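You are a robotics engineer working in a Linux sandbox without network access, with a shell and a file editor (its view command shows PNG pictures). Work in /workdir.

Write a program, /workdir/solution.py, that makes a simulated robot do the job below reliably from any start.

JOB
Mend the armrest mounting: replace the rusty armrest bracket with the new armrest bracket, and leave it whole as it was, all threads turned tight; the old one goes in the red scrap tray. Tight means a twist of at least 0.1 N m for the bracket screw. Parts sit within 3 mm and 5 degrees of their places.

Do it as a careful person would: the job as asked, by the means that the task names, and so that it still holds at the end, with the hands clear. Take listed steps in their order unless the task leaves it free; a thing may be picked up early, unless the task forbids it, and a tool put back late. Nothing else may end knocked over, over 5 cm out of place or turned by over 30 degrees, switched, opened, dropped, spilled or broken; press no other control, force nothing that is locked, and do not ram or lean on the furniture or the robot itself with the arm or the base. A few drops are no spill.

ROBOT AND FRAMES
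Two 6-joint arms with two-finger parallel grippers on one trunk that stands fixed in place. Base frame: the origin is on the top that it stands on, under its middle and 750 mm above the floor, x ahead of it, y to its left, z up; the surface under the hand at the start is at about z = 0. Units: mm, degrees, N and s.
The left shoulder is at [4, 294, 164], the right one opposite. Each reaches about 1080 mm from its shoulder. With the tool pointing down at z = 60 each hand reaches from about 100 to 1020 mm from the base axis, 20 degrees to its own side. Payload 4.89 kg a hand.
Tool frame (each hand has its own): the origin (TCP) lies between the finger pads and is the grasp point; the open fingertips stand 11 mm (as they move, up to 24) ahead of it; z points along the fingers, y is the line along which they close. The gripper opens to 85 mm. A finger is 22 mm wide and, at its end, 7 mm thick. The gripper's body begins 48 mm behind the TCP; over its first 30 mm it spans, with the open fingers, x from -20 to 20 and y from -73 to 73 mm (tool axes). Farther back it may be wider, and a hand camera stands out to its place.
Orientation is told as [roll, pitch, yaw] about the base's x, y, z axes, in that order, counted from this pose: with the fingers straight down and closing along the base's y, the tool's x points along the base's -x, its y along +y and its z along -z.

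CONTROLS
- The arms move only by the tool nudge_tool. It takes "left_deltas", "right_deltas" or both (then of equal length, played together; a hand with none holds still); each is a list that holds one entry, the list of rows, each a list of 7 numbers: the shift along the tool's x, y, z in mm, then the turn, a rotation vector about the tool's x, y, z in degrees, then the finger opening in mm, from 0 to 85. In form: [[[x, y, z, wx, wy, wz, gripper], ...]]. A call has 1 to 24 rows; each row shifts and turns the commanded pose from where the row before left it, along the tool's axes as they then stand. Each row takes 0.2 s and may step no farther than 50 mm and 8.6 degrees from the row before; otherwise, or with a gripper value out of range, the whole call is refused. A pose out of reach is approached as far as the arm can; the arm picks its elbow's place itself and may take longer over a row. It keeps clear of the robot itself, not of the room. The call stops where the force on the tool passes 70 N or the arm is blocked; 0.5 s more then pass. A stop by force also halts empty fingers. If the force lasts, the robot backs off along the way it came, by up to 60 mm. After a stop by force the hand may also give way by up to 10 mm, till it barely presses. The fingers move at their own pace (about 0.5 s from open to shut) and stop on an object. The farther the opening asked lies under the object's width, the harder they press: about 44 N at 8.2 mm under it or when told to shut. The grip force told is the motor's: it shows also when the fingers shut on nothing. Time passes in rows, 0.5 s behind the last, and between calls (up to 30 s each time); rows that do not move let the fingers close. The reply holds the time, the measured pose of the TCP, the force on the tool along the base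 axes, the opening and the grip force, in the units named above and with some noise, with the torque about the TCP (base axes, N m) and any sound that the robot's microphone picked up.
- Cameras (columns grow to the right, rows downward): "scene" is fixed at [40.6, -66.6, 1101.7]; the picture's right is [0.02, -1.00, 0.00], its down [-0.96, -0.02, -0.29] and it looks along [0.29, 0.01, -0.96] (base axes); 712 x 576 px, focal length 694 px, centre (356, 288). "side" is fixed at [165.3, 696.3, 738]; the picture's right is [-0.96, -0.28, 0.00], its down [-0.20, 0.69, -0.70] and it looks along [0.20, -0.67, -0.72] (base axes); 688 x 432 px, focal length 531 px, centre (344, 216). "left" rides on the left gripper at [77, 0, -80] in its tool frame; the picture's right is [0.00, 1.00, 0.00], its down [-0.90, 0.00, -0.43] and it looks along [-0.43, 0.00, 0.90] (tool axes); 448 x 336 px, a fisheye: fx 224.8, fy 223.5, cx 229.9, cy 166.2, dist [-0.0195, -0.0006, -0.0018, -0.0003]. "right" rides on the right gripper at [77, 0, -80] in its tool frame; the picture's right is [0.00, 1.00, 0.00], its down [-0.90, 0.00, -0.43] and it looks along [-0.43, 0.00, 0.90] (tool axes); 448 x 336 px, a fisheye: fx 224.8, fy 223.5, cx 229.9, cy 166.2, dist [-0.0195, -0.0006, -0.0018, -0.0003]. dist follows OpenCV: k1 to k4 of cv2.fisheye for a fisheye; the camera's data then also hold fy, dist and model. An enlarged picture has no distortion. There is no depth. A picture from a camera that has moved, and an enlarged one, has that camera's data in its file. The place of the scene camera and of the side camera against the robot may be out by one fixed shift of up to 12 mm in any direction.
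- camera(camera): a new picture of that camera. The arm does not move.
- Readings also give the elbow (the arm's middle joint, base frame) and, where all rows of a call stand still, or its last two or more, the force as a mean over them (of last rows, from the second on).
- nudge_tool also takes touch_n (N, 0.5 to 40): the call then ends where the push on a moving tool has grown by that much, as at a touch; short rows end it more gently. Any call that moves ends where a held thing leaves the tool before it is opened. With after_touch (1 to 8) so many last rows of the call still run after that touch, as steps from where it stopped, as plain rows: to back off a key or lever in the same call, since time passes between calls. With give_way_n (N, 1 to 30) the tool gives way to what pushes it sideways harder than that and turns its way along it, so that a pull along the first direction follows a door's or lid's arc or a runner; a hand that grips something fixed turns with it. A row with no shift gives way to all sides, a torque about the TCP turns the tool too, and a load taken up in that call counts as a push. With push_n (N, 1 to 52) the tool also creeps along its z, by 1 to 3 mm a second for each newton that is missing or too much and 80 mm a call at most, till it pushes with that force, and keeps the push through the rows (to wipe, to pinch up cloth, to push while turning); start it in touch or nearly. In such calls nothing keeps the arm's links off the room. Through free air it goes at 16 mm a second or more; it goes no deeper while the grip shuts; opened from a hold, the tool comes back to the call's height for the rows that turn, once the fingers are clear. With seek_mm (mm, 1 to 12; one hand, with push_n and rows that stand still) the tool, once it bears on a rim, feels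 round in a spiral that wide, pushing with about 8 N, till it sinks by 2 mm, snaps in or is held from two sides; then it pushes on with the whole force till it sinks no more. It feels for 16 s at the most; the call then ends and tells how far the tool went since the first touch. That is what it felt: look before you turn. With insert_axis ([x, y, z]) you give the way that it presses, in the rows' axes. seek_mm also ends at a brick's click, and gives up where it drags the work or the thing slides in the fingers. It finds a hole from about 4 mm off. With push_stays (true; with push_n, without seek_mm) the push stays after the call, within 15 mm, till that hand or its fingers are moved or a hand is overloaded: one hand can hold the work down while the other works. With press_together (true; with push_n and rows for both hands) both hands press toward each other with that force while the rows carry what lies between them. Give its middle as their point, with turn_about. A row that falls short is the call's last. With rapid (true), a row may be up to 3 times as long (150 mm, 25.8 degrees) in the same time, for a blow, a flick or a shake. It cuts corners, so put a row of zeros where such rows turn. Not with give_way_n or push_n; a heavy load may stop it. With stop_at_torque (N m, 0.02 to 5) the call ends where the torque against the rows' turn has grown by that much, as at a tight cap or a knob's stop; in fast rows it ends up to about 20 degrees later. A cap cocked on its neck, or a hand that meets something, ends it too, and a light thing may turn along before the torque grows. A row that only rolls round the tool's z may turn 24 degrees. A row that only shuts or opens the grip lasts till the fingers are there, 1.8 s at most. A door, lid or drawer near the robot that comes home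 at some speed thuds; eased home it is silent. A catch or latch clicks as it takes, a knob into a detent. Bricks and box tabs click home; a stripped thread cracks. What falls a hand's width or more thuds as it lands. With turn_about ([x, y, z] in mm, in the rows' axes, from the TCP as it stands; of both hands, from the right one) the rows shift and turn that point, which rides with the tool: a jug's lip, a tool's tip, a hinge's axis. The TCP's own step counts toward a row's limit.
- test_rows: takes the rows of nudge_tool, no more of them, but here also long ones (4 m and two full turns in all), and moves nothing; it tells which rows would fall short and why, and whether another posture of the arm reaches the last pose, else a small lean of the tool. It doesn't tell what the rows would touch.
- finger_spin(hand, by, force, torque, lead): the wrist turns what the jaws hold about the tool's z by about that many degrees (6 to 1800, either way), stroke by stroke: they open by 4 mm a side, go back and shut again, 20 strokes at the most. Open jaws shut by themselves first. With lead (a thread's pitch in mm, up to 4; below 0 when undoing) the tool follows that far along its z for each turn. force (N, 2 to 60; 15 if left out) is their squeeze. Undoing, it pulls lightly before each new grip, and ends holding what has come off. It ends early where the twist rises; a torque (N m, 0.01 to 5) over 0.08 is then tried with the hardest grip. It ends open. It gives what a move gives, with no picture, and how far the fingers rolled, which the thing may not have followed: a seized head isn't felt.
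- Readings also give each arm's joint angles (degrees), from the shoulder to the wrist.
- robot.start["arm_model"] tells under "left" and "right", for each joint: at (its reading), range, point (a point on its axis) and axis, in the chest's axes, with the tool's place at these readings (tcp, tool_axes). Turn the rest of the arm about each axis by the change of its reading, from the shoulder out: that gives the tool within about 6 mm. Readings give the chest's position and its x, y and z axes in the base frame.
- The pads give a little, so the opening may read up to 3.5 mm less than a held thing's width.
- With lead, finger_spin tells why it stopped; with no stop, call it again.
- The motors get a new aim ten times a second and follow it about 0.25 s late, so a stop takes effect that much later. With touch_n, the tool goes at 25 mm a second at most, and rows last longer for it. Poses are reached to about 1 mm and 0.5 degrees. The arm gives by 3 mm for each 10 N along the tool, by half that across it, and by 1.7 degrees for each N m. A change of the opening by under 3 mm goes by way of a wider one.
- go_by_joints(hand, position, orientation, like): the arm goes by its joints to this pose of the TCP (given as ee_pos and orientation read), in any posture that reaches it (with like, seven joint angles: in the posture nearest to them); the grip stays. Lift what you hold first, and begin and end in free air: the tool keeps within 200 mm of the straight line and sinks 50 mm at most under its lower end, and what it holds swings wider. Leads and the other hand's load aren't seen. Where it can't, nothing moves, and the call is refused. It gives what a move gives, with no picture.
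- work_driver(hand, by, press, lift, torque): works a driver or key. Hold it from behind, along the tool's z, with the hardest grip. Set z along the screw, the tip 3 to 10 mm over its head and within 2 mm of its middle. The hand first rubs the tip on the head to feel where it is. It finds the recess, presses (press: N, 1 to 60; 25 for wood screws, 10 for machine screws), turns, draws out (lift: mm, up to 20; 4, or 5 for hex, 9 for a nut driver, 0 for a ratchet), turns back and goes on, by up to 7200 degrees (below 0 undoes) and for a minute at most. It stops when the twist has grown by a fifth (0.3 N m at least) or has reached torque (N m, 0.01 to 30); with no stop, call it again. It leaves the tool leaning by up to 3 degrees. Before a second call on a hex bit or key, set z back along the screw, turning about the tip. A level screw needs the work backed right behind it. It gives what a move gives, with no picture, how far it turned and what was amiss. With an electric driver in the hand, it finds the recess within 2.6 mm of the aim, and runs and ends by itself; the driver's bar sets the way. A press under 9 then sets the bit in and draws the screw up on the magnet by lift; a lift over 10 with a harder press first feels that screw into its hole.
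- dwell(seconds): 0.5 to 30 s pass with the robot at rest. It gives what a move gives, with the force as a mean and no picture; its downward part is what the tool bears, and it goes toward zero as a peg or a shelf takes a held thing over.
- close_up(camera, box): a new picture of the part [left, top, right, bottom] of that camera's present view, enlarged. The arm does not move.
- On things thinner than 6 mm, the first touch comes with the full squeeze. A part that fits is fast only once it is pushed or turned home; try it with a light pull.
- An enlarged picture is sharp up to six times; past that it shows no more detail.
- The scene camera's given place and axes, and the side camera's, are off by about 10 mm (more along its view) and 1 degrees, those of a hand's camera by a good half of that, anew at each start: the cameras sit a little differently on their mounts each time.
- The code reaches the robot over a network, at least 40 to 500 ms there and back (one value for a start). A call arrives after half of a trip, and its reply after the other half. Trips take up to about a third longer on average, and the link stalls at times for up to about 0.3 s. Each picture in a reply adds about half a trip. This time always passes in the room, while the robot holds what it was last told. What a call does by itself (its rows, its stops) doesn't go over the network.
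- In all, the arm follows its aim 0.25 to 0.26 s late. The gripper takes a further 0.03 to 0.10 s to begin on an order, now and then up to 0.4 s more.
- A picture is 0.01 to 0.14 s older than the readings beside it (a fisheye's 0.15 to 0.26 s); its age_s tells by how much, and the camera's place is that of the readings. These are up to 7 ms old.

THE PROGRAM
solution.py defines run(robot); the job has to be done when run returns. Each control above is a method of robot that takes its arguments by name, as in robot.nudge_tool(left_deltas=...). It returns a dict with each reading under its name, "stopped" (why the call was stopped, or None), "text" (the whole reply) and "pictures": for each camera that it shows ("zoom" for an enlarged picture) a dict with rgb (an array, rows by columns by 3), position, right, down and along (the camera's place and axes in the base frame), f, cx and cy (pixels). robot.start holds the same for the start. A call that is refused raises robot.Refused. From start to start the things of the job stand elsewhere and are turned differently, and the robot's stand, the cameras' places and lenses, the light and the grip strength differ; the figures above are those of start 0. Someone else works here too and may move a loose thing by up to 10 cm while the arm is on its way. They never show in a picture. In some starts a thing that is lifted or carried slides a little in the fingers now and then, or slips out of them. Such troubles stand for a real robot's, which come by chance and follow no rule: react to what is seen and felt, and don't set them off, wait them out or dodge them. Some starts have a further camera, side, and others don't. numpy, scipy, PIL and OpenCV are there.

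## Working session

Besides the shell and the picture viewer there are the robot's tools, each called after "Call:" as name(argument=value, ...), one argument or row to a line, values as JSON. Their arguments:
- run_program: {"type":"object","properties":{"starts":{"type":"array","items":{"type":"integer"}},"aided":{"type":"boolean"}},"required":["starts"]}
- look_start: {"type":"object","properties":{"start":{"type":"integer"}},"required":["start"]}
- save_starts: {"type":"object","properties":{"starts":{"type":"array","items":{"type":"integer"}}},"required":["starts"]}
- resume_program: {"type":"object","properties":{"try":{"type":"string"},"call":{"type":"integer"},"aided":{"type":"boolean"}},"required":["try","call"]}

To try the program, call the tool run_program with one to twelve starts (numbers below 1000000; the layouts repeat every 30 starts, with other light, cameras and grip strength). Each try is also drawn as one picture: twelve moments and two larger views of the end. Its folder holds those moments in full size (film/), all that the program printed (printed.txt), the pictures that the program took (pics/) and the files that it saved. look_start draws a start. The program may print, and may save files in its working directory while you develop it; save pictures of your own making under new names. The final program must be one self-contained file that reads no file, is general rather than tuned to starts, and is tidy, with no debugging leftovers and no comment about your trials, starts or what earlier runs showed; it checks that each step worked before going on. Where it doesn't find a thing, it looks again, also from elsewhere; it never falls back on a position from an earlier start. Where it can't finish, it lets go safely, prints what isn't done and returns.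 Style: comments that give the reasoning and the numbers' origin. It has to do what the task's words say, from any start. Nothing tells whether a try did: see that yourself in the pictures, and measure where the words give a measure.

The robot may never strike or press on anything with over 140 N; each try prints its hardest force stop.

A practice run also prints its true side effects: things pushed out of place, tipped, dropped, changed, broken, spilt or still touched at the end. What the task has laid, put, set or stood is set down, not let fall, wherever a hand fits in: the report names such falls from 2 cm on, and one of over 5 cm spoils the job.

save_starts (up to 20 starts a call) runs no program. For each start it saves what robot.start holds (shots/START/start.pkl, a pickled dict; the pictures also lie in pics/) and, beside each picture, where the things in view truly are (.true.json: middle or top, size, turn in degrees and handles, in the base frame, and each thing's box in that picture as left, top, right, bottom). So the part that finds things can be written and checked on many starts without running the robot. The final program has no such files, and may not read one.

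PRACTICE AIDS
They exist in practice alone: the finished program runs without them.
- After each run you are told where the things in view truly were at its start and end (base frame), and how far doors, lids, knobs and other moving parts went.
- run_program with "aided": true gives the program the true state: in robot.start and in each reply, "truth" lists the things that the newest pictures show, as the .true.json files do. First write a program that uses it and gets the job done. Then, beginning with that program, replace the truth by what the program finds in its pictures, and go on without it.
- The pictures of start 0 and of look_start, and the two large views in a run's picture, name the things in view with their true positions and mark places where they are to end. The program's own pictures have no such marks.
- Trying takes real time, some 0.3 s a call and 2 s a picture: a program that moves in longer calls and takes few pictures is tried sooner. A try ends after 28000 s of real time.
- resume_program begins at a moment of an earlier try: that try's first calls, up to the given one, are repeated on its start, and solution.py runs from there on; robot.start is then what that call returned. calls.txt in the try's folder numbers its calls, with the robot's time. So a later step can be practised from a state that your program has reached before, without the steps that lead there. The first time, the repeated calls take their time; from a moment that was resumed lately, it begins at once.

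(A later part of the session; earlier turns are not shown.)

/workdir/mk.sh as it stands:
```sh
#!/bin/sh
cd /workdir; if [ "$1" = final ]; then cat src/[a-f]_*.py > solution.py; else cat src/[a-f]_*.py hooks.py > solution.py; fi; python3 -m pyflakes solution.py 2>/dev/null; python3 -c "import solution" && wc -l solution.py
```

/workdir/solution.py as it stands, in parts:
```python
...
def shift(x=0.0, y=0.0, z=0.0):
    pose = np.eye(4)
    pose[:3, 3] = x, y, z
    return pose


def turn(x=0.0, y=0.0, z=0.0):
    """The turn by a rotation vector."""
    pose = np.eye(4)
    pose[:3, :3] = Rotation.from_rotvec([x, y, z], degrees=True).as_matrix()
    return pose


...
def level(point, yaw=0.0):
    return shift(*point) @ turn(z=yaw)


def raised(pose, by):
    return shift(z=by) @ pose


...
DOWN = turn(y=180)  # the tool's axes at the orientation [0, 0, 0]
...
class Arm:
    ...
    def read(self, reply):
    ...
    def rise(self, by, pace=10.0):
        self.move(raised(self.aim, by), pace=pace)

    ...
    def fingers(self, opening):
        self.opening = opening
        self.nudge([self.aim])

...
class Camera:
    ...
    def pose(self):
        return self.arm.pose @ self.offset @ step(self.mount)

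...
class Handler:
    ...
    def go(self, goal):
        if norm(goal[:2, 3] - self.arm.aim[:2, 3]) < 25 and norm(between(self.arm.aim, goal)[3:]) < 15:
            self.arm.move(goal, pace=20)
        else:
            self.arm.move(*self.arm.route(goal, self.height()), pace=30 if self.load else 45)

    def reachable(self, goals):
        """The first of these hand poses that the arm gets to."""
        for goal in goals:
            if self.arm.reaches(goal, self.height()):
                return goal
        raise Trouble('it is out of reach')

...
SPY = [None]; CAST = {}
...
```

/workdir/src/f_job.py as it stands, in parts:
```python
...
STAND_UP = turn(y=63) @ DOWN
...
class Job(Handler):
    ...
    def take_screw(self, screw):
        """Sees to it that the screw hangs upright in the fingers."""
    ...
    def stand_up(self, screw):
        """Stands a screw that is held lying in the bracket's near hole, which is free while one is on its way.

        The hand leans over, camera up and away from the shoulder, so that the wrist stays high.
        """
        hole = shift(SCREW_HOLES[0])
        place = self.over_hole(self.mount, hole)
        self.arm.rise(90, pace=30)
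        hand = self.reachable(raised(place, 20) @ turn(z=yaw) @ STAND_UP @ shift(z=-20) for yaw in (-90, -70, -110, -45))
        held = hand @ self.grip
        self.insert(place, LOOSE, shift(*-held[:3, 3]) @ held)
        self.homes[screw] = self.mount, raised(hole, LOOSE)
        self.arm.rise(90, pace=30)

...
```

```bash
cd /workdir && cat src/c_eye.py
```

```text
# -------------------------------------------------------------------- seeing

def told_pose(data):
    """A camera's pose as its picture's data tell it."""
    pose = shift(*data['position'])
    pose[:3, :3] = Rotation.from_matrix(np.column_stack([data['right'], data['down'], data['along']])).as_matrix()
    return pose


def hue(rgb):
    """The logarithms of red/green and of blue/green; the 4 keeps the grain of dark pixels down."""
    return np.log((rgb[..., ::2] + 4) / (rgb[..., 1:2] + 4))


class Picture:
    """An enlarged (hence pinhole) picture of the hand's camera."""

    def __init__(self, data, tool, gap, mount, cast):
        self.rgb = cv2.GaussianBlur(np.asarray(data['rgb'], np.float32), (0, 0), 0.7)
        self.focal, self.cast = data['f'], cast
        self.centre = np.array([data['cx'], data['cy']]) - 0.5  # from pixel corners to pixel middles
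        self.told = told_pose(data)
        self.screens = [(tool, solid) for solid in gripper_solids(gap)]
        self.remount(mount)

    def remount(self, mount):
        """Corrects the camera's told place by the step `mount`."""
        self.pose = self.told @ step(mount)
        self.eye = self.pose[:3, 3]
        return self

    def behind(self, shape, pose):
        """Notes that this thing hides what lies behind it."""
        self.screens = self.screens + [(pose, solid) for solid in shape.solids]
        return self

    def pixels(self, points):
        local = (points - self.eye) @ self.pose[:3, :3]
        return local[..., :2] / np.maximum(local[..., 2:], 1.0) * self.focal + self.centre

    def sight(self, pixel):
        return self.pose[:3, :3] @ unit(np.r_[pixel - self.centre, self.focal])

    def colours(self, pixels, rgb=None):
        """The colours at a 2-D array of pixels; NaN outside the picture."""
        pixels = np.clip(pixels, -9, 9999).astype(np.float32)
        return cv2.remap(self.rgb if rgb is None else rgb, pixels[..., 0], pixels[..., 1],
                         cv2.INTER_LINEAR, borderValue=(np.nan,) * 3)

    def sees(self, points):
        """Which points are in the frame and not behind the gripper or a noted thing."""
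        pixels = self.pixels(points)
        seen = np.all((pixels > 3) & (pixels < np.array(self.rgb.shape[1::-1]) - 4), axis=-1)
        for pose, solid in self.screens:
            seen &= ~solid.hides(apply(inv(pose), points), apply(inv(pose), self.eye))
        return seen

    def likeness(self, rgb, colour):
        """1 inside a colour's ranges, fading to 0 within 10 % outside. What is overexposed may be of any colour."""
        ratios, (low, high) = hue(rgb) - self.cast, np.log(colour).T
        return np.clip(1 + np.minimum(ratios - low, high - ratios).min(axis=-1) / 0.1, 0.7 * (rgb[..., 1] > 245), 1)

    def tint(self, points, colour):
        """How well the picture shows this colour at these points, 0 to 1; NaN if none is seen."""
        points = points[self.sees(points)]
        if not len(points):
            return np.nan
        return float(np.mean(self.likeness(self.colours(self.pixels(points)[None]), colour)))

    def brass(self, blur):
        """A map of how little red and blue the picture shows beside its green, blurred by so many pixels.

        Brass reads 0.3 to 0.7, the block 0.15, the table under 0.1 even in the shade, grey and rust 0 or less.
        """
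        index = -np.sum(hue(cv2.GaussianBlur(self.rgb, (0, 0), blur / 2)) - self.cast, axis=-1)
        return cv2.GaussianBlur(np.clip(index, 0.05, 0.35).astype(np.float32), (0, 0), blur)

    def specks(self, size, count):
        """The lines of sight to the spots, about `size` pixels across, that are more brassy than most round them."""
        inner = self.brass(size / 4)
        rows, columns = np.indices(inner.shape)
        pixels = np.dstack([columns, rows])
        ring = [self.colours(pixels + offset[:2], inner) for offset in circle(1.1 * size, corners=12)]
        score = np.nan_to_num(inner - np.sort(ring, axis=0)[-3])
        for _ in range(count):
            pixel = pixels.reshape(-1, 2)[np.argmax(score)]
            if score.max() > 0.03:
                yield self.sight(pixel)
            score[norm(pixels - pixel, axis=-1) < 1.2 * size] = 0


class Edges:
    """Where a picture shows the edges of a shape that stands at about `pose`.

    Each visible edge point looks across its edge, `reach` mm to either side, for
    the most marked change of colour; a near change is preferred to a far one.
    """

    def __init__(self, picture, shape, pose, reach):
        self.picture, self.tolerance = picture, shape.tolerance
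        index = shape.visible(apply(inv(pose), picture.eye))
        index = index[picture.sees(apply(pose, shape.points[index]))]
        self.points, self.weight = shape.points[index], shape.weights[index]
        world = apply(pose, self.points)
        pixels = picture.pixels(world)
        self.scale = norm(world - picture.eye, axis=1) / picture.focal  # mm a pixel
        along = unit(picture.pixels(apply(pose, self.points + 0.1 * shape.tangents[index])) - pixels)
        self.across = along @ [[0, 1], [-1, 0]]
        self.found, self.clear = pixels, np.zeros(len(index))
        if not len(index):
            return
        span = max(2.5, reach / np.median(self.scale))
        offsets = np.arange(-np.ceil(2 * span) - 2, np.ceil(2 * span) + 3) / 2
        line = pixels[:, None] + offsets[:, None] * self.across[:, None]
        profile = sum(picture.colours(line + side * along[:, None]) for side in (-1.5, 0, 1.5)) / 3
        # Sensor noise grows with the root of the brightness, so the root evens it out.
        change = np.nan_to_num(norm(np.sqrt(profile[:, 2:]) - np.sqrt(profile[:, :-2]), axis=-1))
        before, here, after = change[:, :-2], change[:, 1:-1], change[:, 2:]
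        offsets = offsets[2:-2]
        marked = here / (here + 0.35) * ((here >= before) & (here > after))
        best = np.arange(len(index)), np.argmax(marked * np.exp(-(offsets / span) ** 2), axis=1)
        bend = np.minimum(before[best] + after[best] - 2 * here[best], -1e-6)
        offset = offsets[best[1]] + np.clip((before[best] - after[best]) / bend / 4, -0.25, 0.25)
        self.found = pixels + offset[:, None] * self.across
        self.clear = np.clip(marked[best] / 0.2 - 0.6, 0, 1)  # grain alone stays under 0.12

    def misses(self, pose):
        """By how many mm the model's edges miss those found."""
        pixels = self.picture.pixels(apply(pose, self.points))
        return np.sum((pixels - self.found) * self.across, axis=1) * self.scale

    def costs(self, pose, slack):
        """The misses, cut down so that a point that took a wrong edge hardly pulls."""
        misses = self.misses(pose) / slack
        return np.sign(misses) * np.sqrt(np.log1p(misses ** 2) * self.clear * self.weight)

    def agreement(self, pose):
        """The share of the model's visible edges that the picture bears out."""
        hits = np.abs(self.misses(pose)) < np.maximum(self.tolerance, self.scale)
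        return np.sum(self.weight * self.clear * hits) / max(15.0, self.weight.sum())


def fit(shape, picture, guess, doubt, stages=(1, 1, 2, 3, 4)):
    """The pose near `guess` at which the shape best matches the picture, and how well (0 to 1).

    `doubt` says, in the shape's axes, how far each of the three shifts and three
    turns may be off; 0 holds it fixed. In each of the `stages` the edges look less far.
    """
    doubt, amounts = np.array(doubt, float), np.zeros(6)
    for reach in shape.spacing / np.array(stages):
        edges = Edges(picture, shape, guess @ step(amounts * doubt), reach)
        amounts = least_squares(lambda trial: np.r_[trial, edges.costs(guess @ step(trial * doubt), reach / 3)],
                                amounts, max_nfev=12).x
    pose = guess @ step(amounts * doubt)
    return pose, edges.agreement(pose)


def search(shape, picture, guesses, radius, count, apart=False):
    """The `count` likeliest poses of a shape (if `apart`, each at another place), with scores from 0 to 1.

    Each of the guesses (which differ in turn or height) is tried at every level
    shift within `radius`. For this the picture is redrawn from straight above,
    once for each height at which the shape has edges or colours.
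    """
    middle = guesses[0][:3, 3]
    pixel = norm(picture.eye - middle) / picture.focal
    cell = max(radius / 80, shape.spacing / 2, 1.3 * pixel)
    outline = np.vstack([shape.points] + [points for points, _ in shape.patches])
    extent = max(np.abs(apply(guess, outline) - middle)[:, :2].max() for guess in guesses)
    span, border = int(radius / cell), int(extent / cell) + 2
    ticks = np.arange(-span - border, span + border + 1) * cell
    grid = np.stack(np.meshgrid(ticks, ticks, 0.0, indexing='ij'), axis=-1)[:, :, 0] + middle
    smooth = cv2.GaussianBlur(picture.rgb, (0, 0), 0.4 * cell / pixel)

    @cache
    def view(height):
        colours = picture.colours(picture.pixels(grid + [0, 0, height * cell]), smooth)
        return colours, *np.gradient(np.sqrt(colours), axis=(0, 1))

    @cache
    def evidence(height, kind):
        """A map of a colour (a pair of ranges), or of edges that run one way (an angle)."""
        colours, dx, dy = view(height)
        if isinstance(kind, tuple):
            return np.nan_to_num(picture.likeness(colours, kind)).astype(np.float32)
        c, s = float(np.cos(np.radians(kind))), float(np.sin(np.radians(kind)))
        change = np.nan_to_num(np.maximum(norm(c * dy - s * dx, axis=-1) - norm(c * dx + s * dy, axis=-1), 0))
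        return cv2.GaussianBlur(change / (change + 0.2), (0, 0), 0.7)

    def mean(points, kinds, weights):
        total = np.zeros((2 * span + 1,) * 2, np.float32)
        cells = np.round((points - middle) / cell).astype(int) + [border, border, 0]
        for (i, j, height), kind, weight in zip(cells, kinds, weights):
            total += weight * evidence(height, kind)[i:i + len(total), j:j + len(total)]
        return total / max(sum(weights), 1e-6)

    scores = []
    for guess in guesses:
        index = shape.visible(apply(inv(guess), picture.eye))
        index = index[::len(index) // 120 + 1]
        points, tangents = apply(guess, shape.points[index]), shape.tangents[index] @ guess[:3, :3].T
        sight = points - picture.eye
        tangents = tangents - sight * tangents[:, 2:] / sight[:, 2:]  # as they run on the map
        angles = np.round(np.degrees(np.arctan2(tangents[:, 1], tangents[:, 0])) / 15) % 12 * 15
        score = mean(points, angles, shape.weights[index])
        for points, colour in shape.patches:
            score *= 0.1 + 0.9 * mean(apply(guess, points), [colour] * len(points), [1] * len(points))
        scores.append(score)
    scores, results = np.array(scores), []
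    for _ in range(count):
        k, i, j = np.unravel_index(np.argmax(scores), scores.shape)
        results.append((shift((i - span) * cell, (j - span) * cell) @ guesses[k], float(scores[k, i, j])))
        scores[slice(None) if apart else k, max(i - 6, 0):i + 7, max(j - 6, 0):j + 7] = 0
    return results


def locate(shape, picture, guesses, radius, doubt, least=0.5):
    """The shape's pose near the guesses, or None unless its colours and `least` of its edges show there."""
    best = None
    for guess in guesses[:1] + [hit for hit, _ in search(shape, picture, guesses, radius, 12)]:
        pose, share = fit(shape, picture, guess, doubt)
        tints = [picture.tint(apply(pose, points), colour) for points, colour in shape.patches]
        if share > least and not any(tint < 0.4 for tint in tints):
            best, least = pose, share
        if least > 0.9:
            break
    return best


def match_brass(shape, pictures, guesses, radius):
    """The guess, shifted by up to `radius`, whose silhouettes cover most brass in the pictures, or None.

    Brass in a silhouette counts for it and anything else against it, so a pose can neither leave brass out nor
    take background in. The lines of sight to the best place in each picture then cross at the thing.
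    """
    origin, covers, lines = guesses[0][:3, 3], [], []
    for picture in pictures:
        scale = picture.focal / norm(picture.eye - origin)
        brass = picture.brass(0.4 * scale)
        pixels = np.dstack(np.indices(brass.shape)[::-1])
        near = norm(pixels - picture.pixels(origin), axis=-1) < radius * scale
        ground, peak = np.median(brass), max(0.25, brass[near].max(initial=0))
        brass = np.minimum((brass - ground) / (peak - ground + 1e-3), 1) - 0.45
        half = int(scale * norm(shape.points, axis=1).max())
        for guess in guesses:
            mask = np.zeros((2 * half + 1,) * 2, np.float32)
            for solid in shape.solids:
                corners = picture.pixels(apply(guess, solid.hull.points)) - picture.pixels(guess[:3, 3]) + half
                cv2.fillConvexPoly(mask, cv2.convexHull(corners.round().astype(np.int32)), 1.0)
            cover = np.where(near, cv2.filter2D(brass, -1, mask) / scale ** 2, -99)
            covers.append(cover.max())
            lines.append((picture.eye, picture.sight(pixels.reshape(-1, 2)[np.argmax(cover)])))
    covers = np.reshape(covers, (len(pictures), -1))
    clear = np.flatnonzero(covers.max(axis=1) > 0.5 * covers.max())  # in the others something hides it
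    best = np.argmax(covers[clear].sum(axis=0))
    if len(clear) < 2 or covers.max() < 15:  # mm2; a screw gives 30 to 55
        return None
    place, miss = crossing([lines[k * len(guesses) + best] for k in clear])
    return shift(*(place - guesses[best][:3, 3])) @ guesses[best] if miss < 2.5 else None


def calibrate(shape, pictures, poses, height):
    """The step that corrects the camera's told place, and the share of edges that bear it out.

    `poses` are where each picture alone puts the same unmoved thing. They differ
    only because the camera sits otherwise than told, and the right step makes
    them one, at the thing's known height.
    """
    doubt = np.array([8, 8, 8, 1, 1, 1, 20, 20, 0, 0.3, 0.3, 5.0])
    amounts, first = np.zeros(12), at_height(poses[0], height)
    edge_sets = [Edges(p, shape, pose, 1.0) for p, pose in zip(pictures, poses)]
    for slack in (10, 1, 0.3, 0.2, 0.2):

        def costs(trial):
            for picture in pictures:
                picture.remount((trial * doubt)[:6])
            pose = first @ step((trial * doubt)[6:])
            return np.concatenate([trial * min(1, 0.3 / slack)] + [e.costs(pose, slack) for e in edge_sets])

        amounts = least_squares(costs, amounts, max_nfev=30).x
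        mount, pose = (amounts * doubt)[:6], first @ step((amounts * doubt)[6:])
        edge_sets = [Edges(p.remount(mount), shape, pose, min(3.0, 0.6 + slack)) for p in pictures]
    return mount, pose, np.median([edges.agreement(pose) for edges in edge_sets])
```

```bash
cd /workdir && cat src/d_arm.py src/e_handler.py; cat f.sh; cat pv.py
```

```text
# -------------------------------------------------------------------- moving

# From the arm's model: the wrist lies 242 mm behind the TCP, in a plane 134 mm beside
# the first axis. With the wrist under 200 mm from that axis the shoulder swings in under it.
WRIST, ARM_OFFSET, NEAREST = np.array([0, 0, -242.0]), 134.0, 200.0


class Arm:
    """One arm: its readings, and its moves as rows of nudge_tool."""

    def __init__(self, robot, side):
        self.robot, self.side = robot, side
        self.foot = np.array(robot.start['arm_model'][side]['point'][0][:2])  # the upright first axis
        self.sound = ''  # the last thing heard
        self.read(robot.start)
        self.aim = self.pose  # the commanded pose, from which rows count
        self.opening = min(85.0, self.gap)

    def read(self, reply):
        self.pose = shift(*reply[self.side + '_ee_pos'])
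        self.pose[:3, :3] = Rotation.from_euler('xyz', reply[self.side + '_orientation'], degrees=True).as_matrix()
        self.pose = self.pose @ DOWN
        self.gap = reply[self.side + '_finger_gap']
        self.force, self.torque = reply[self.side + '_wrist_force'], reply[self.side + '_ft_torque']
        self.roll = reply[self.side + '_joint angles'][6]
        self.sound = next((line for line in reply['text'].splitlines() if line.startswith('heard')), self.sound)

    def rows(self, poses):
        return [[*map(float, between(a, b)), float(self.opening)] for a, b in zip([self.aim] + poses, poses)]

    def nudge(self, poses, **options):
        """Plays one row to each pose. Tells whether a touch ended it; a stop not asked for is a Trouble."""
        try:
            reply = self.robot.nudge_tool(**{self.side + '_deltas': [self.rows(poses)]}, **options)
        except self.robot.Refused as refusal:
            raise Trouble(f'a move was refused: {refusal}') from None
        self.read(reply)
        stop = reply['stopped'] or ''
        touched = 'as much as was asked' in stop
        # The hand scatters by half a millimetre round its aim, so a small miss is believed only in part.
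        miss = self.pose[:3, 3] - poses[-1][:3, 3]
        self.aim = shift(*(-0.65 * miss if norm(miss) < 1.5 and not stop else 0 * miss)) @ self.pose
        if stop and not touched and 'seek_mm' not in options:
            raise Trouble(stop)
        return touched

    def move(self, *poses, pace=45.0, touch=None):
        """Goes through the poses in straight lines, `pace` mm a row. Tells whether it touched."""
        path = []
        for start, end in zip((self.aim,) + poses, poses):
            change = between(start, end)
            count = int(max(norm(change[:3]) / pace, norm(change[3:]) / 7.5)) + 1
            path += [start @ step(change * (k + 1) / count) for k in range(count)]
        if pace > 10:
            path.append(path[-1])  # time to come to rest
        for first in range(0, len(path), 24):
            if self.nudge(path[first:first + 24], **({'touch_n': touch} if touch else {})):
                return True
        if norm(between(self.pose, poses[-1])) > 8:
            raise Trouble('the hand has not got to where it was sent')
        return False

    def rise(self, by, pace=10.0):
        self.move(raised(self.aim, by), pace=pace)

    def bring(self, point, goal, **options):
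        """Shifts the hand, without turning it, so that a point of the tool frame comes to `goal`."""
        return self.move(shift(*(goal - apply(self.aim, point))) @ self.aim, **options)

    def fingers(self, opening):
        self.opening = opening
        self.nudge([self.aim])

    def polar(self, pose):
        """The wrist's distance and bearing from the first axis, and the last joint's angle."""
        out = apply(pose, WRIST)[:2] - self.foot
        slant = np.degrees(np.arcsin(ARM_OFFSET / max(norm(out), ARM_OFFSET)))
        return np.array([norm(out), bearing(out), wrap(heading(pose) - bearing(out) - slant)])

    def route(self, goal, height):
        """Poses that lead to `goal`: up, round the arm's foot at that height, and down.

        The hand turns the way that keeps the last joint within its range.
        """
        start, end = self.polar(self.aim), self.polar(goal)
        start[2] = self.roll + wrap(start[2] - self.roll)
        tilts = [turn(z=-heading(pose)) @ shift(*-pose[:3, 3]) @ pose for pose in (self.aim, goal)]
        height = max(height, self.aim[2, 3], goal[2, 3])
        count = int(max(abs(end[1] - start[1]) / 20, abs(end[2] - start[2]) / 60)) + 1
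        poses = []
        for share in np.linspace(0, 1, count + 1):
            distance, angle, roll = start + share * (end - start)
            slant = np.degrees(np.arcsin(ARM_OFFSET / max(distance, ARM_OFFSET)))
            pose = turn(z=roll + angle + slant) @ tilts[0] @ step(share * between(*tilts))
            wrist = self.foot + apply(turn(z=angle), [distance, 0, 0])[:2]
            poses.append(shift(*(wrist - apply(pose, WRIST)[:2]), height) @ pose)
        return poses + [goal]

    def reaches(self, goal, height):
        """Whether the arm gets to `goal`, with its shoulder clear of what stands under the hand."""
        if self.polar(goal)[0] < NEAREST:
            return False
        try:
            reply = self.robot.test_rows(**{self.side + '_deltas': [self.rows(self.route(goal, height))]})
        except self.robot.Refused:
            return False
        return 'every row is in reach' in reply['text']


class Camera:
    """A hand's camera."""

    def __init__(self, arm):
        self.arm, self.lens = arm, arm.robot.start['pictures'][arm.side]
        self.offset = inv(arm.pose) @ told_pose(self.lens)
        self.mount = np.zeros(6)
        # The darker pixels of the picture's lower third are the gripper. In neutral light its red/green is 1.04
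        # and its blue/green 0.95, and brighter things take on four fifths of the cast that it shows.
        lower = self.lens['rgb'][-110:-15, 60:-60].reshape(-1, 3).astype(float)
        gripper = lower[np.argsort(lower.sum(axis=1))][len(lower) // 10:len(lower) * 4 // 9]
        self.cast = 0.8 * (hue(gripper.mean(axis=0)) - np.log([1.04, 0.95]))

    def pose(self):
        return self.arm.pose @ self.offset @ step(self.mount)

    def take(self, points, margin=0.0):
        """An enlarged picture of these points and `margin` mm round them."""
        lens = self.lens
        local = apply(inv(self.pose()), np.atleast_2d(points))
        angle = np.arctan2(norm(local[:, :2], axis=1), local[:, 2])[:, None]
        pixels = unit(local[:, :2]) * lens['f'] * angle * (1 + lens['dist'][0] * angle ** 2) + [lens['cx'], lens['cy']]
        extra = lens['f'] * np.arctan(margin / norm(local, axis=1))[:, None]
        size = np.array(lens['rgb'].shape[1::-1]) - 1
        low, high = np.clip([(pixels - extra).min(axis=0), (pixels + extra).max(axis=0)], 0, size)
        # A box of 76 pixels is the sixfold enlargement; past 330 the picture's rim is drawn out.
        half = np.clip((high - low) / 2, 38, [170, 165])
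        middle = np.clip((low + high) / 2, half, size - half)
        corners = [int(c) for c in np.r_[middle - half, middle + half]]
        reply = self.arm.robot.close_up(camera=self.arm.side, box=corners)
        return Picture(reply['pictures']['zoom'], self.arm.pose, self.arm.gap, self.mount, self.cast)

    def vantage(self, point, distance, yaw=0.0, slant=20.0, pitch=0.0):
        """The hand pose from which the point is seen `slant` degrees from the hand's axis.

        25 degrees is the picture's middle; the fingertips begin at about 33.
        """
        sight = apply(turn(y=-slant), [0, 0, distance])
        return level(point, yaw) @ turn(y=-pitch) @ DOWN @ shift(*-(self.offset[:3, 3] + sight))


# ------------------------------------------------- finding, taking, setting down

class Thing:
    """A thing of the job and its last known pose.

    rests: the heights and tilts at which it may lie. yaws: its headings that look different.
    """

    def __init__(self, name, shape, rests, yaws=(-180, 180)):
        self.name, self.shape, self.yaws = name, shape, yaws
        self.rests = [shift(z=rest) if np.isscalar(rest) else rest for rest in rests]
        self.pose = None

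    def guesses(self, place):
        """Every way in which it may lie at a place, so finely turned that its ends are within 3 mm."""
        reach = norm(self.shape.points[:, :2], axis=1).max()
        return [level([*place, 0], yaw) @ rest for rest in self.rests
                for yaw in np.arange(*self.yaws, min(6, np.degrees(6 / reach)))]

    def lookouts(self):
        """The places over which to look for it: its last one, then ever farther off."""
        if self.pose is None:
            return LOOKOUTS
        last = self.pose[:2, 3]
        return [last] + sorted(LOOKOUTS, key=lambda place: norm(last - place))


# Places over which the camera looks round: the arm's half of the table, then its rim.
LOOKOUTS = ((330, 180), (330, -30), (285, 450), (460, 100), (200, 100), (460, 400), (460, -150), (250, -200))
LOOK_SLANT = 8.0  # the middle of the free view, between the picture's edge and the fingertips
# Where a load feels for its seat, round the place that was seen. The holes leave about 1.2 mm of play.
FEELERS = 1.5 * np.array([(0, 0, 0), (1, 0, 0), (-1, 0, 0), (0, 1, 0), (0, -1, 0), (2, 0, 0), (-2, 0, 0)])
SCREW_PLAY = 8  # how much wider than a screw the fingers open; in the block it has close neighbours


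class Handler:
    """The left arm with its camera."""

    def __init__(self, robot):
        self.arm = Arm(robot, 'left')
        self.camera = Camera(self.arm)
        self.load = None  # the thing in the fingers,
        self.grip = None  # its pose in the tool frame,
        self.width = 0.0  # and its width between them
        self.attempt = 0  # how often the present step has failed

    def screens(self):
        """Shapes and poses of things that hide parts of others."""
        return []

    def height(self):
        """The TCP's height at which hand and load pass 12 mm over the highest part of the work."""
        depth = apply(self.grip, self.load.shape.points)[:, 2].max() if self.load else 0
        return MOUNT_Z + SOCKET_TOP + 12 + max(depth + 12, 28)

    def go(self, goal):
        if norm(goal[:2, 3] - self.arm.aim[:2, 3]) < 25 and norm(between(self.arm.aim, goal)[3:]) < 15:
            self.arm.move(goal, pace=20)
        else:
            self.arm.move(*self.arm.route(goal, self.height()), pace=30 if self.load else 45)

    def reachable(self, goals):
        """The first of these hand poses that the arm gets to."""
        for goal in goals:
            if self.arm.reaches(goal, self.height()):
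                return goal
        raise Trouble('it is out of reach')

    def look(self, points, margin):
        picture = self.camera.take(points, margin)
        for shape, pose in self.screens():
            picture.behind(shape, pose)
        return picture.behind(self.load.shape, self.arm.pose @ self.grip) if self.load else picture

    def look_round(self, place, radius=330):
        """A wide picture from high over a place."""
        # Hand and load stay 300 mm up, over the drivers and the leaflet.
        goal = self.camera.vantage([*place, 0], max(505, self.height() + 270), slant=LOOK_SLANT)
        self.go(self.reachable(shift(out) @ goal for out in (0, 60, 120, 180)))
        return self.look([*place, 0], radius)

    def sight(self, thing, picture):
        """The pose of a thing in the wide picture just taken, or None.

        The leaflet shows look-alikes, so a find counts only if an enlarged picture bears it out.
        """
        depth = picture.eye[2] - thing.rests[0][2, 3]
        middle = picture.eye[:2] + [depth * np.tan(np.radians(LOOK_SLANT)), 0]
        found = []
        for pose, _ in search(thing.shape, picture, thing.guesses(middle), 0.6 * depth, 4, apart=True):
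            found += search(thing.shape, picture, thing.guesses(pose[:2, 3]), 25, 1)
        for guess, score in sorted(found, key=lambda hit: -hit[1])[:3]:
            pose = self.measure(thing, guess, 0.6) if score > 0.3 else None
            if pose is not None:
                return pose
        return None

    def whereabouts(self, thing):
        """Poses at which to look for a thing: its last one, then what wide looks show, ever farther off."""
        if thing.pose is not None:
            yield thing.pose
        for place in thing.lookouts():
            pose = self.sight(thing, self.look_round(place))
            if pose is not None:
                yield pose

    def measure(self, thing, guess, least=0.5):
        """The thing's pose from an enlarged picture, or None if it is not within 16 mm of `guess`."""
        picture = self.look(apply(guess, thing.shape.points), 16)
        # A thing's known height tells its distance better than its size does, but only to a calibrated camera.
        loose = len(thing.rests) > 1
        doubt = [3, 3, 3 * loose if self.camera.mount.any() else 8, 3 * loose, 3 * loose, 3]
        return locate(thing.shape, picture, [guess @ turn(z=yaw) for yaw in (0, -2, 2, -4, 4, -6, 6)], 16, doubt, least)

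    def find(self, thing, vantage):
        """Measures where a thing is now, from the hand pose that `vantage` gives for it."""
        for guess in self.whereabouts(thing):
            try:
                goal = vantage(guess)
            except Trouble:
                continue
            self.go(goal)
            pose = self.measure(thing, guess)
            if pose is not None:
                thing.pose = pose
                return pose
        raise Unfinished(f'the {thing.name} was not found within reach')

    def survey(self, thing, distance=200.0):
        """Finds a thing from straight above."""
        def vantage(pose):
            return self.reachable(self.camera.vantage(pose[:3, 3], distance, 0, slant) for slant in (18, 5, -8))
        return self.find(thing, vantage)

    def pick(self, thing, grasps, width, hover):
        """Finds a thing, grips it by the first of `grasps` (in its frame) within reach, and lifts it."""
        def grasp(pose):
            return self.reachable(pose @ candidate for candidate in grasps)

        self.arm.opening = width + 20
        pose = self.find(thing, lambda guess: raised(grasp(guess), hover))
        self.seize(thing, grasp(pose), width)

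    def seize(self, thing, grasp, width, opening=0.0):
        arm = self.arm
        arm.move(raised(grasp, 30), pace=20)
        if arm.move(raised(grasp, 10), pace=5, touch=12) or arm.move(grasp, pace=3, touch=8):
            if arm.pose[2, 3] > grasp[2, 3] + 2:
                raise Trouble(f'the fingers met something on the way to the {thing.name}')
            arm.rise(0.8)  # fingertips that scrape as they shut would cock what they take
        arm.fingers(opening)
        if not max(width - 4, opening + 1) < arm.gap < width + 4:
            raise Trouble(f'the fingers shut to {arm.gap:.0f} mm, not on the {thing.name}')
        # The fingers bring the thing into their middle and square to their pads.
        grip = inv(arm.pose) @ thing.pose
        self.load, self.grip, self.width = thing, shift(y=-grip[1, 3]) @ grip, width

    def lift(self, by):
        """Draws the load straight up, at first gently, in case it is still fast."""
        if self.arm.move(raised(self.arm.aim, 15), pace=3, touch=25):
            raise Trouble(f'the {self.load.name} does not come free')
        self.arm.rise(by - 15, pace=15)

    def check_hold(self):
        """Notes it if the load has slipped out. Tells whether something is held."""
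        if self.load and self.arm.gap < max(self.width - 5, self.arm.opening + 1):
            thing, fallen, self.load = self.load, self.arm.pose @ self.grip, None
            if norm(fallen[:2, 3] - thing.pose[:2, 3]) > 20:  # else it is back where it came from
                thing.pose = level([*fallen[:2, 3], 0], heading(fallen)) @ thing.rests[0]
        return self.load is not None

    def inspect(self):
        """Measures how the load sits in the fingers."""
        name, tool = self.load.name, self.arm.pose
        if not self.check_hold():
            raise Trouble(f'the {name} has slipped out')
        pose = self.see_load(tool @ self.grip, tool @ shift(z=fingertip(self.width) - 4))
        if pose is None:
            raise Trouble(f'the {name} does not show in the fingers as it should')
        self.grip = inv(tool) @ pose

    def see_load(self, last, pads):
        """The load's pose. From its last one it can only have slid or swung between the pads."""
        guesses = [pads @ shift(z=slide) @ turn(y=swing) @ inv(pads) @ last
                   for slide in (0, 4, -4, 8, -8) for swing in sorted(range(-12, 13, 2), key=abs)]
        picture = self.camera.take(apply(last, self.load.shape.points), 14)
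        pose = locate(self.load.shape, picture, guesses, 12, [3] * 6)
        if pose is None:
            return None
        # Seen along its length, one edge may have taken the next for its own: finer fits from nearby swings undo that.
        return max((fit(self.load.shape, picture, pads @ turn(y=swing) @ inv(pads) @ pose, [3] * 6, (2, 3, 4, 4))
                    for swing in (0, -1.5, 1.5, -3, 3)), key=lambda result: result[1])[0]

    def set_down(self, goal, entry, slack, point=(0, 0, 0), force=4.0):
        """Lowers the load to the pose `goal` by touch and lets go.

        entry: how far over the goal it can first meet something. slack: by how much it may stop short.
        point: the point of the load whose place matters most.
        """
        arm = self.arm
        self.go(raised(goal, entry + 12) @ inv(self.grip))
        self.inspect()
        arm.move(raised(goal, entry + 6) @ inv(self.grip), pace=5)
        held, place, short = apply(self.grip, point), apply(goal, point), entry
        for aside in FEELERS:
            short = self.lower(held, place + aside, short, slack, force)
            if short < slack:
                return self.release(goal)
            arm.rise(2.5, pace=3)
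        raise Trouble(f'the {self.load.name} stopped {short:.1f} mm short of its place')

    def lower(self, held, place, entry, slack, force):
        """Lowers a point of the tool frame toward a place till it touches; tells how far over it that is.

        The hand strays in a long move, so it goes in short ones till the load is well past `entry`.
        """
        height = entry + 3
        self.arm.bring(held, place + height * UP, pace=3)
        while height > -slack:
            fall = 7 if height > entry - 15 else 20
            height -= fall
            if self.arm.bring(held, place + height * UP, pace=fall / 5.9, touch=force):
                return apply(self.arm.pose, held)[2] - place[2]
        raise Trouble(f'the {self.load.name} met nothing where it was to go')

    def play(self):
        """How much wider than their load the fingers open."""
        return SCREW_PLAY if self.width <= SCREW_LENGTH else 14

    def release(self, pose):
        """Lets go of the load, which lies at `pose`, and rises till the fingertips are clear of it."""
        top = apply(pose, self.load.shape.points)[:, 2].max()
        self.load.pose, self.load = pose, None
        self.arm.fingers(self.width + self.play())
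        self.arm.move(at_height(self.arm.aim, top + 55), pace=12)

    def persist(self, action, *arguments, tries=7):
        """Does a step, and begins it again after a trouble."""
        for self.attempt in range(tries):
            try:
                return action(*arguments)
            except Trouble as trouble:
                print('trouble:', trouble)
                last = trouble
                self.back_off()
        raise Unfinished(last)

    def back_off(self):
        try:
            if not self.check_hold():
                self.arm.fingers(max(self.arm.gap, self.width + self.play()))
            self.arm.rise(30 if self.load else 60)
        except Trouble:
            self.check_hold()
#!/bin/sh
sed -e 's/  */ /g' -e 's/\[ /[/g' | cut -c1-${1:-140}
"""pv.py run:n run:n ... : draws logged fits (n with a trailing r: raw)"""
import sys
from dv import *
def show(items,cols=5,size=270,out='v/a.png'):
    ims=[]
    for item in items:
        if ':' in item: r,item=item.split(':'); a,b=r.split('_'); run=f'runs/{a}_start{b}'; LOG=pickle.load(open(run+'/log.pkl','rb'))
        raw=item.endswith('r'); n=int(item.rstrip('r'))
        p=load(f'{run}/p{n:03d}.pkl'); it=[]
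        for l in LOG:
            if l['n']==n and not raw:
                for T,nm in l['screens']:
                    if nm: p.behind(globals()[nm[0]],T)
                it.append((globals()[l['shape']],l['pose'] if l['pose'] is not None else l['guesses'][0]))
        ims.append(draw(p,it,size/max(p.rgb.shape)))
    mont(ims,out,cols,1,items)
if __name__=='__main__': show(sys.argv[1:])
```

```bash
cd /workdir && python3 - <<'E'
s=open('src/f_job.py').read()
s=s.replace("""        hand = self.reachable(raised(place, 20) @ turn(z=yaw) @ STAND_UP @ shift(z=-20) for yaw in (-90, -70, -110, -45))
""","""        hand = self.reachable(raised(place, 20) @ turn(z=yaw) @ STAND_UP @ shift(z=-20)
                              for yaw in (-90, -70, -110, -45))
""")
open('src/f_job.py','w').write(s)
E
cat > x8.py <<'E'

# experiment: drop each screw on its way, then let the normal step recover it
def drop(self, k):
    rng = np.random.default_rng(int(abs(SPY[0].start['left_ee_pos'][0] * 10)) + k)
    arm = self.arm; s = self.screws[k]; self.take_screw(s); m = self.mount.pose[:3, 3]
    spots = [(m[0] + rng.uniform(-70, 90), m[1] + rng.uniform(-20, 45)), (m[0] + rng.uniform(10, 90), m[1] + rng.uniform(60, 160)), (m[0] + rng.uniform(40, 100), m[1] + rng.uniform(150, 200))]
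    x, y = spots[2 - k]
    self.go(level([x, y, 138], 0) @ DOWN); arm.fingers(19); self.load = None; s.pose = level([x, y, 70]); arm.rise(60, pace=30)
    print('  dropped', k, round(x), round(y))
_steps = Job.steps
def steps(self):
    S = list(_steps(self))
    yield from S[:6]
    for k in range(3):
        yield 'drop', self.drop, k
        yield S[6 + k]
Job.steps, Job.drop = steps, drop
E
./mk.sh; cat x8.py >> solution.py; python3 -c "import solution"
```

```text
1629 solution.py
```

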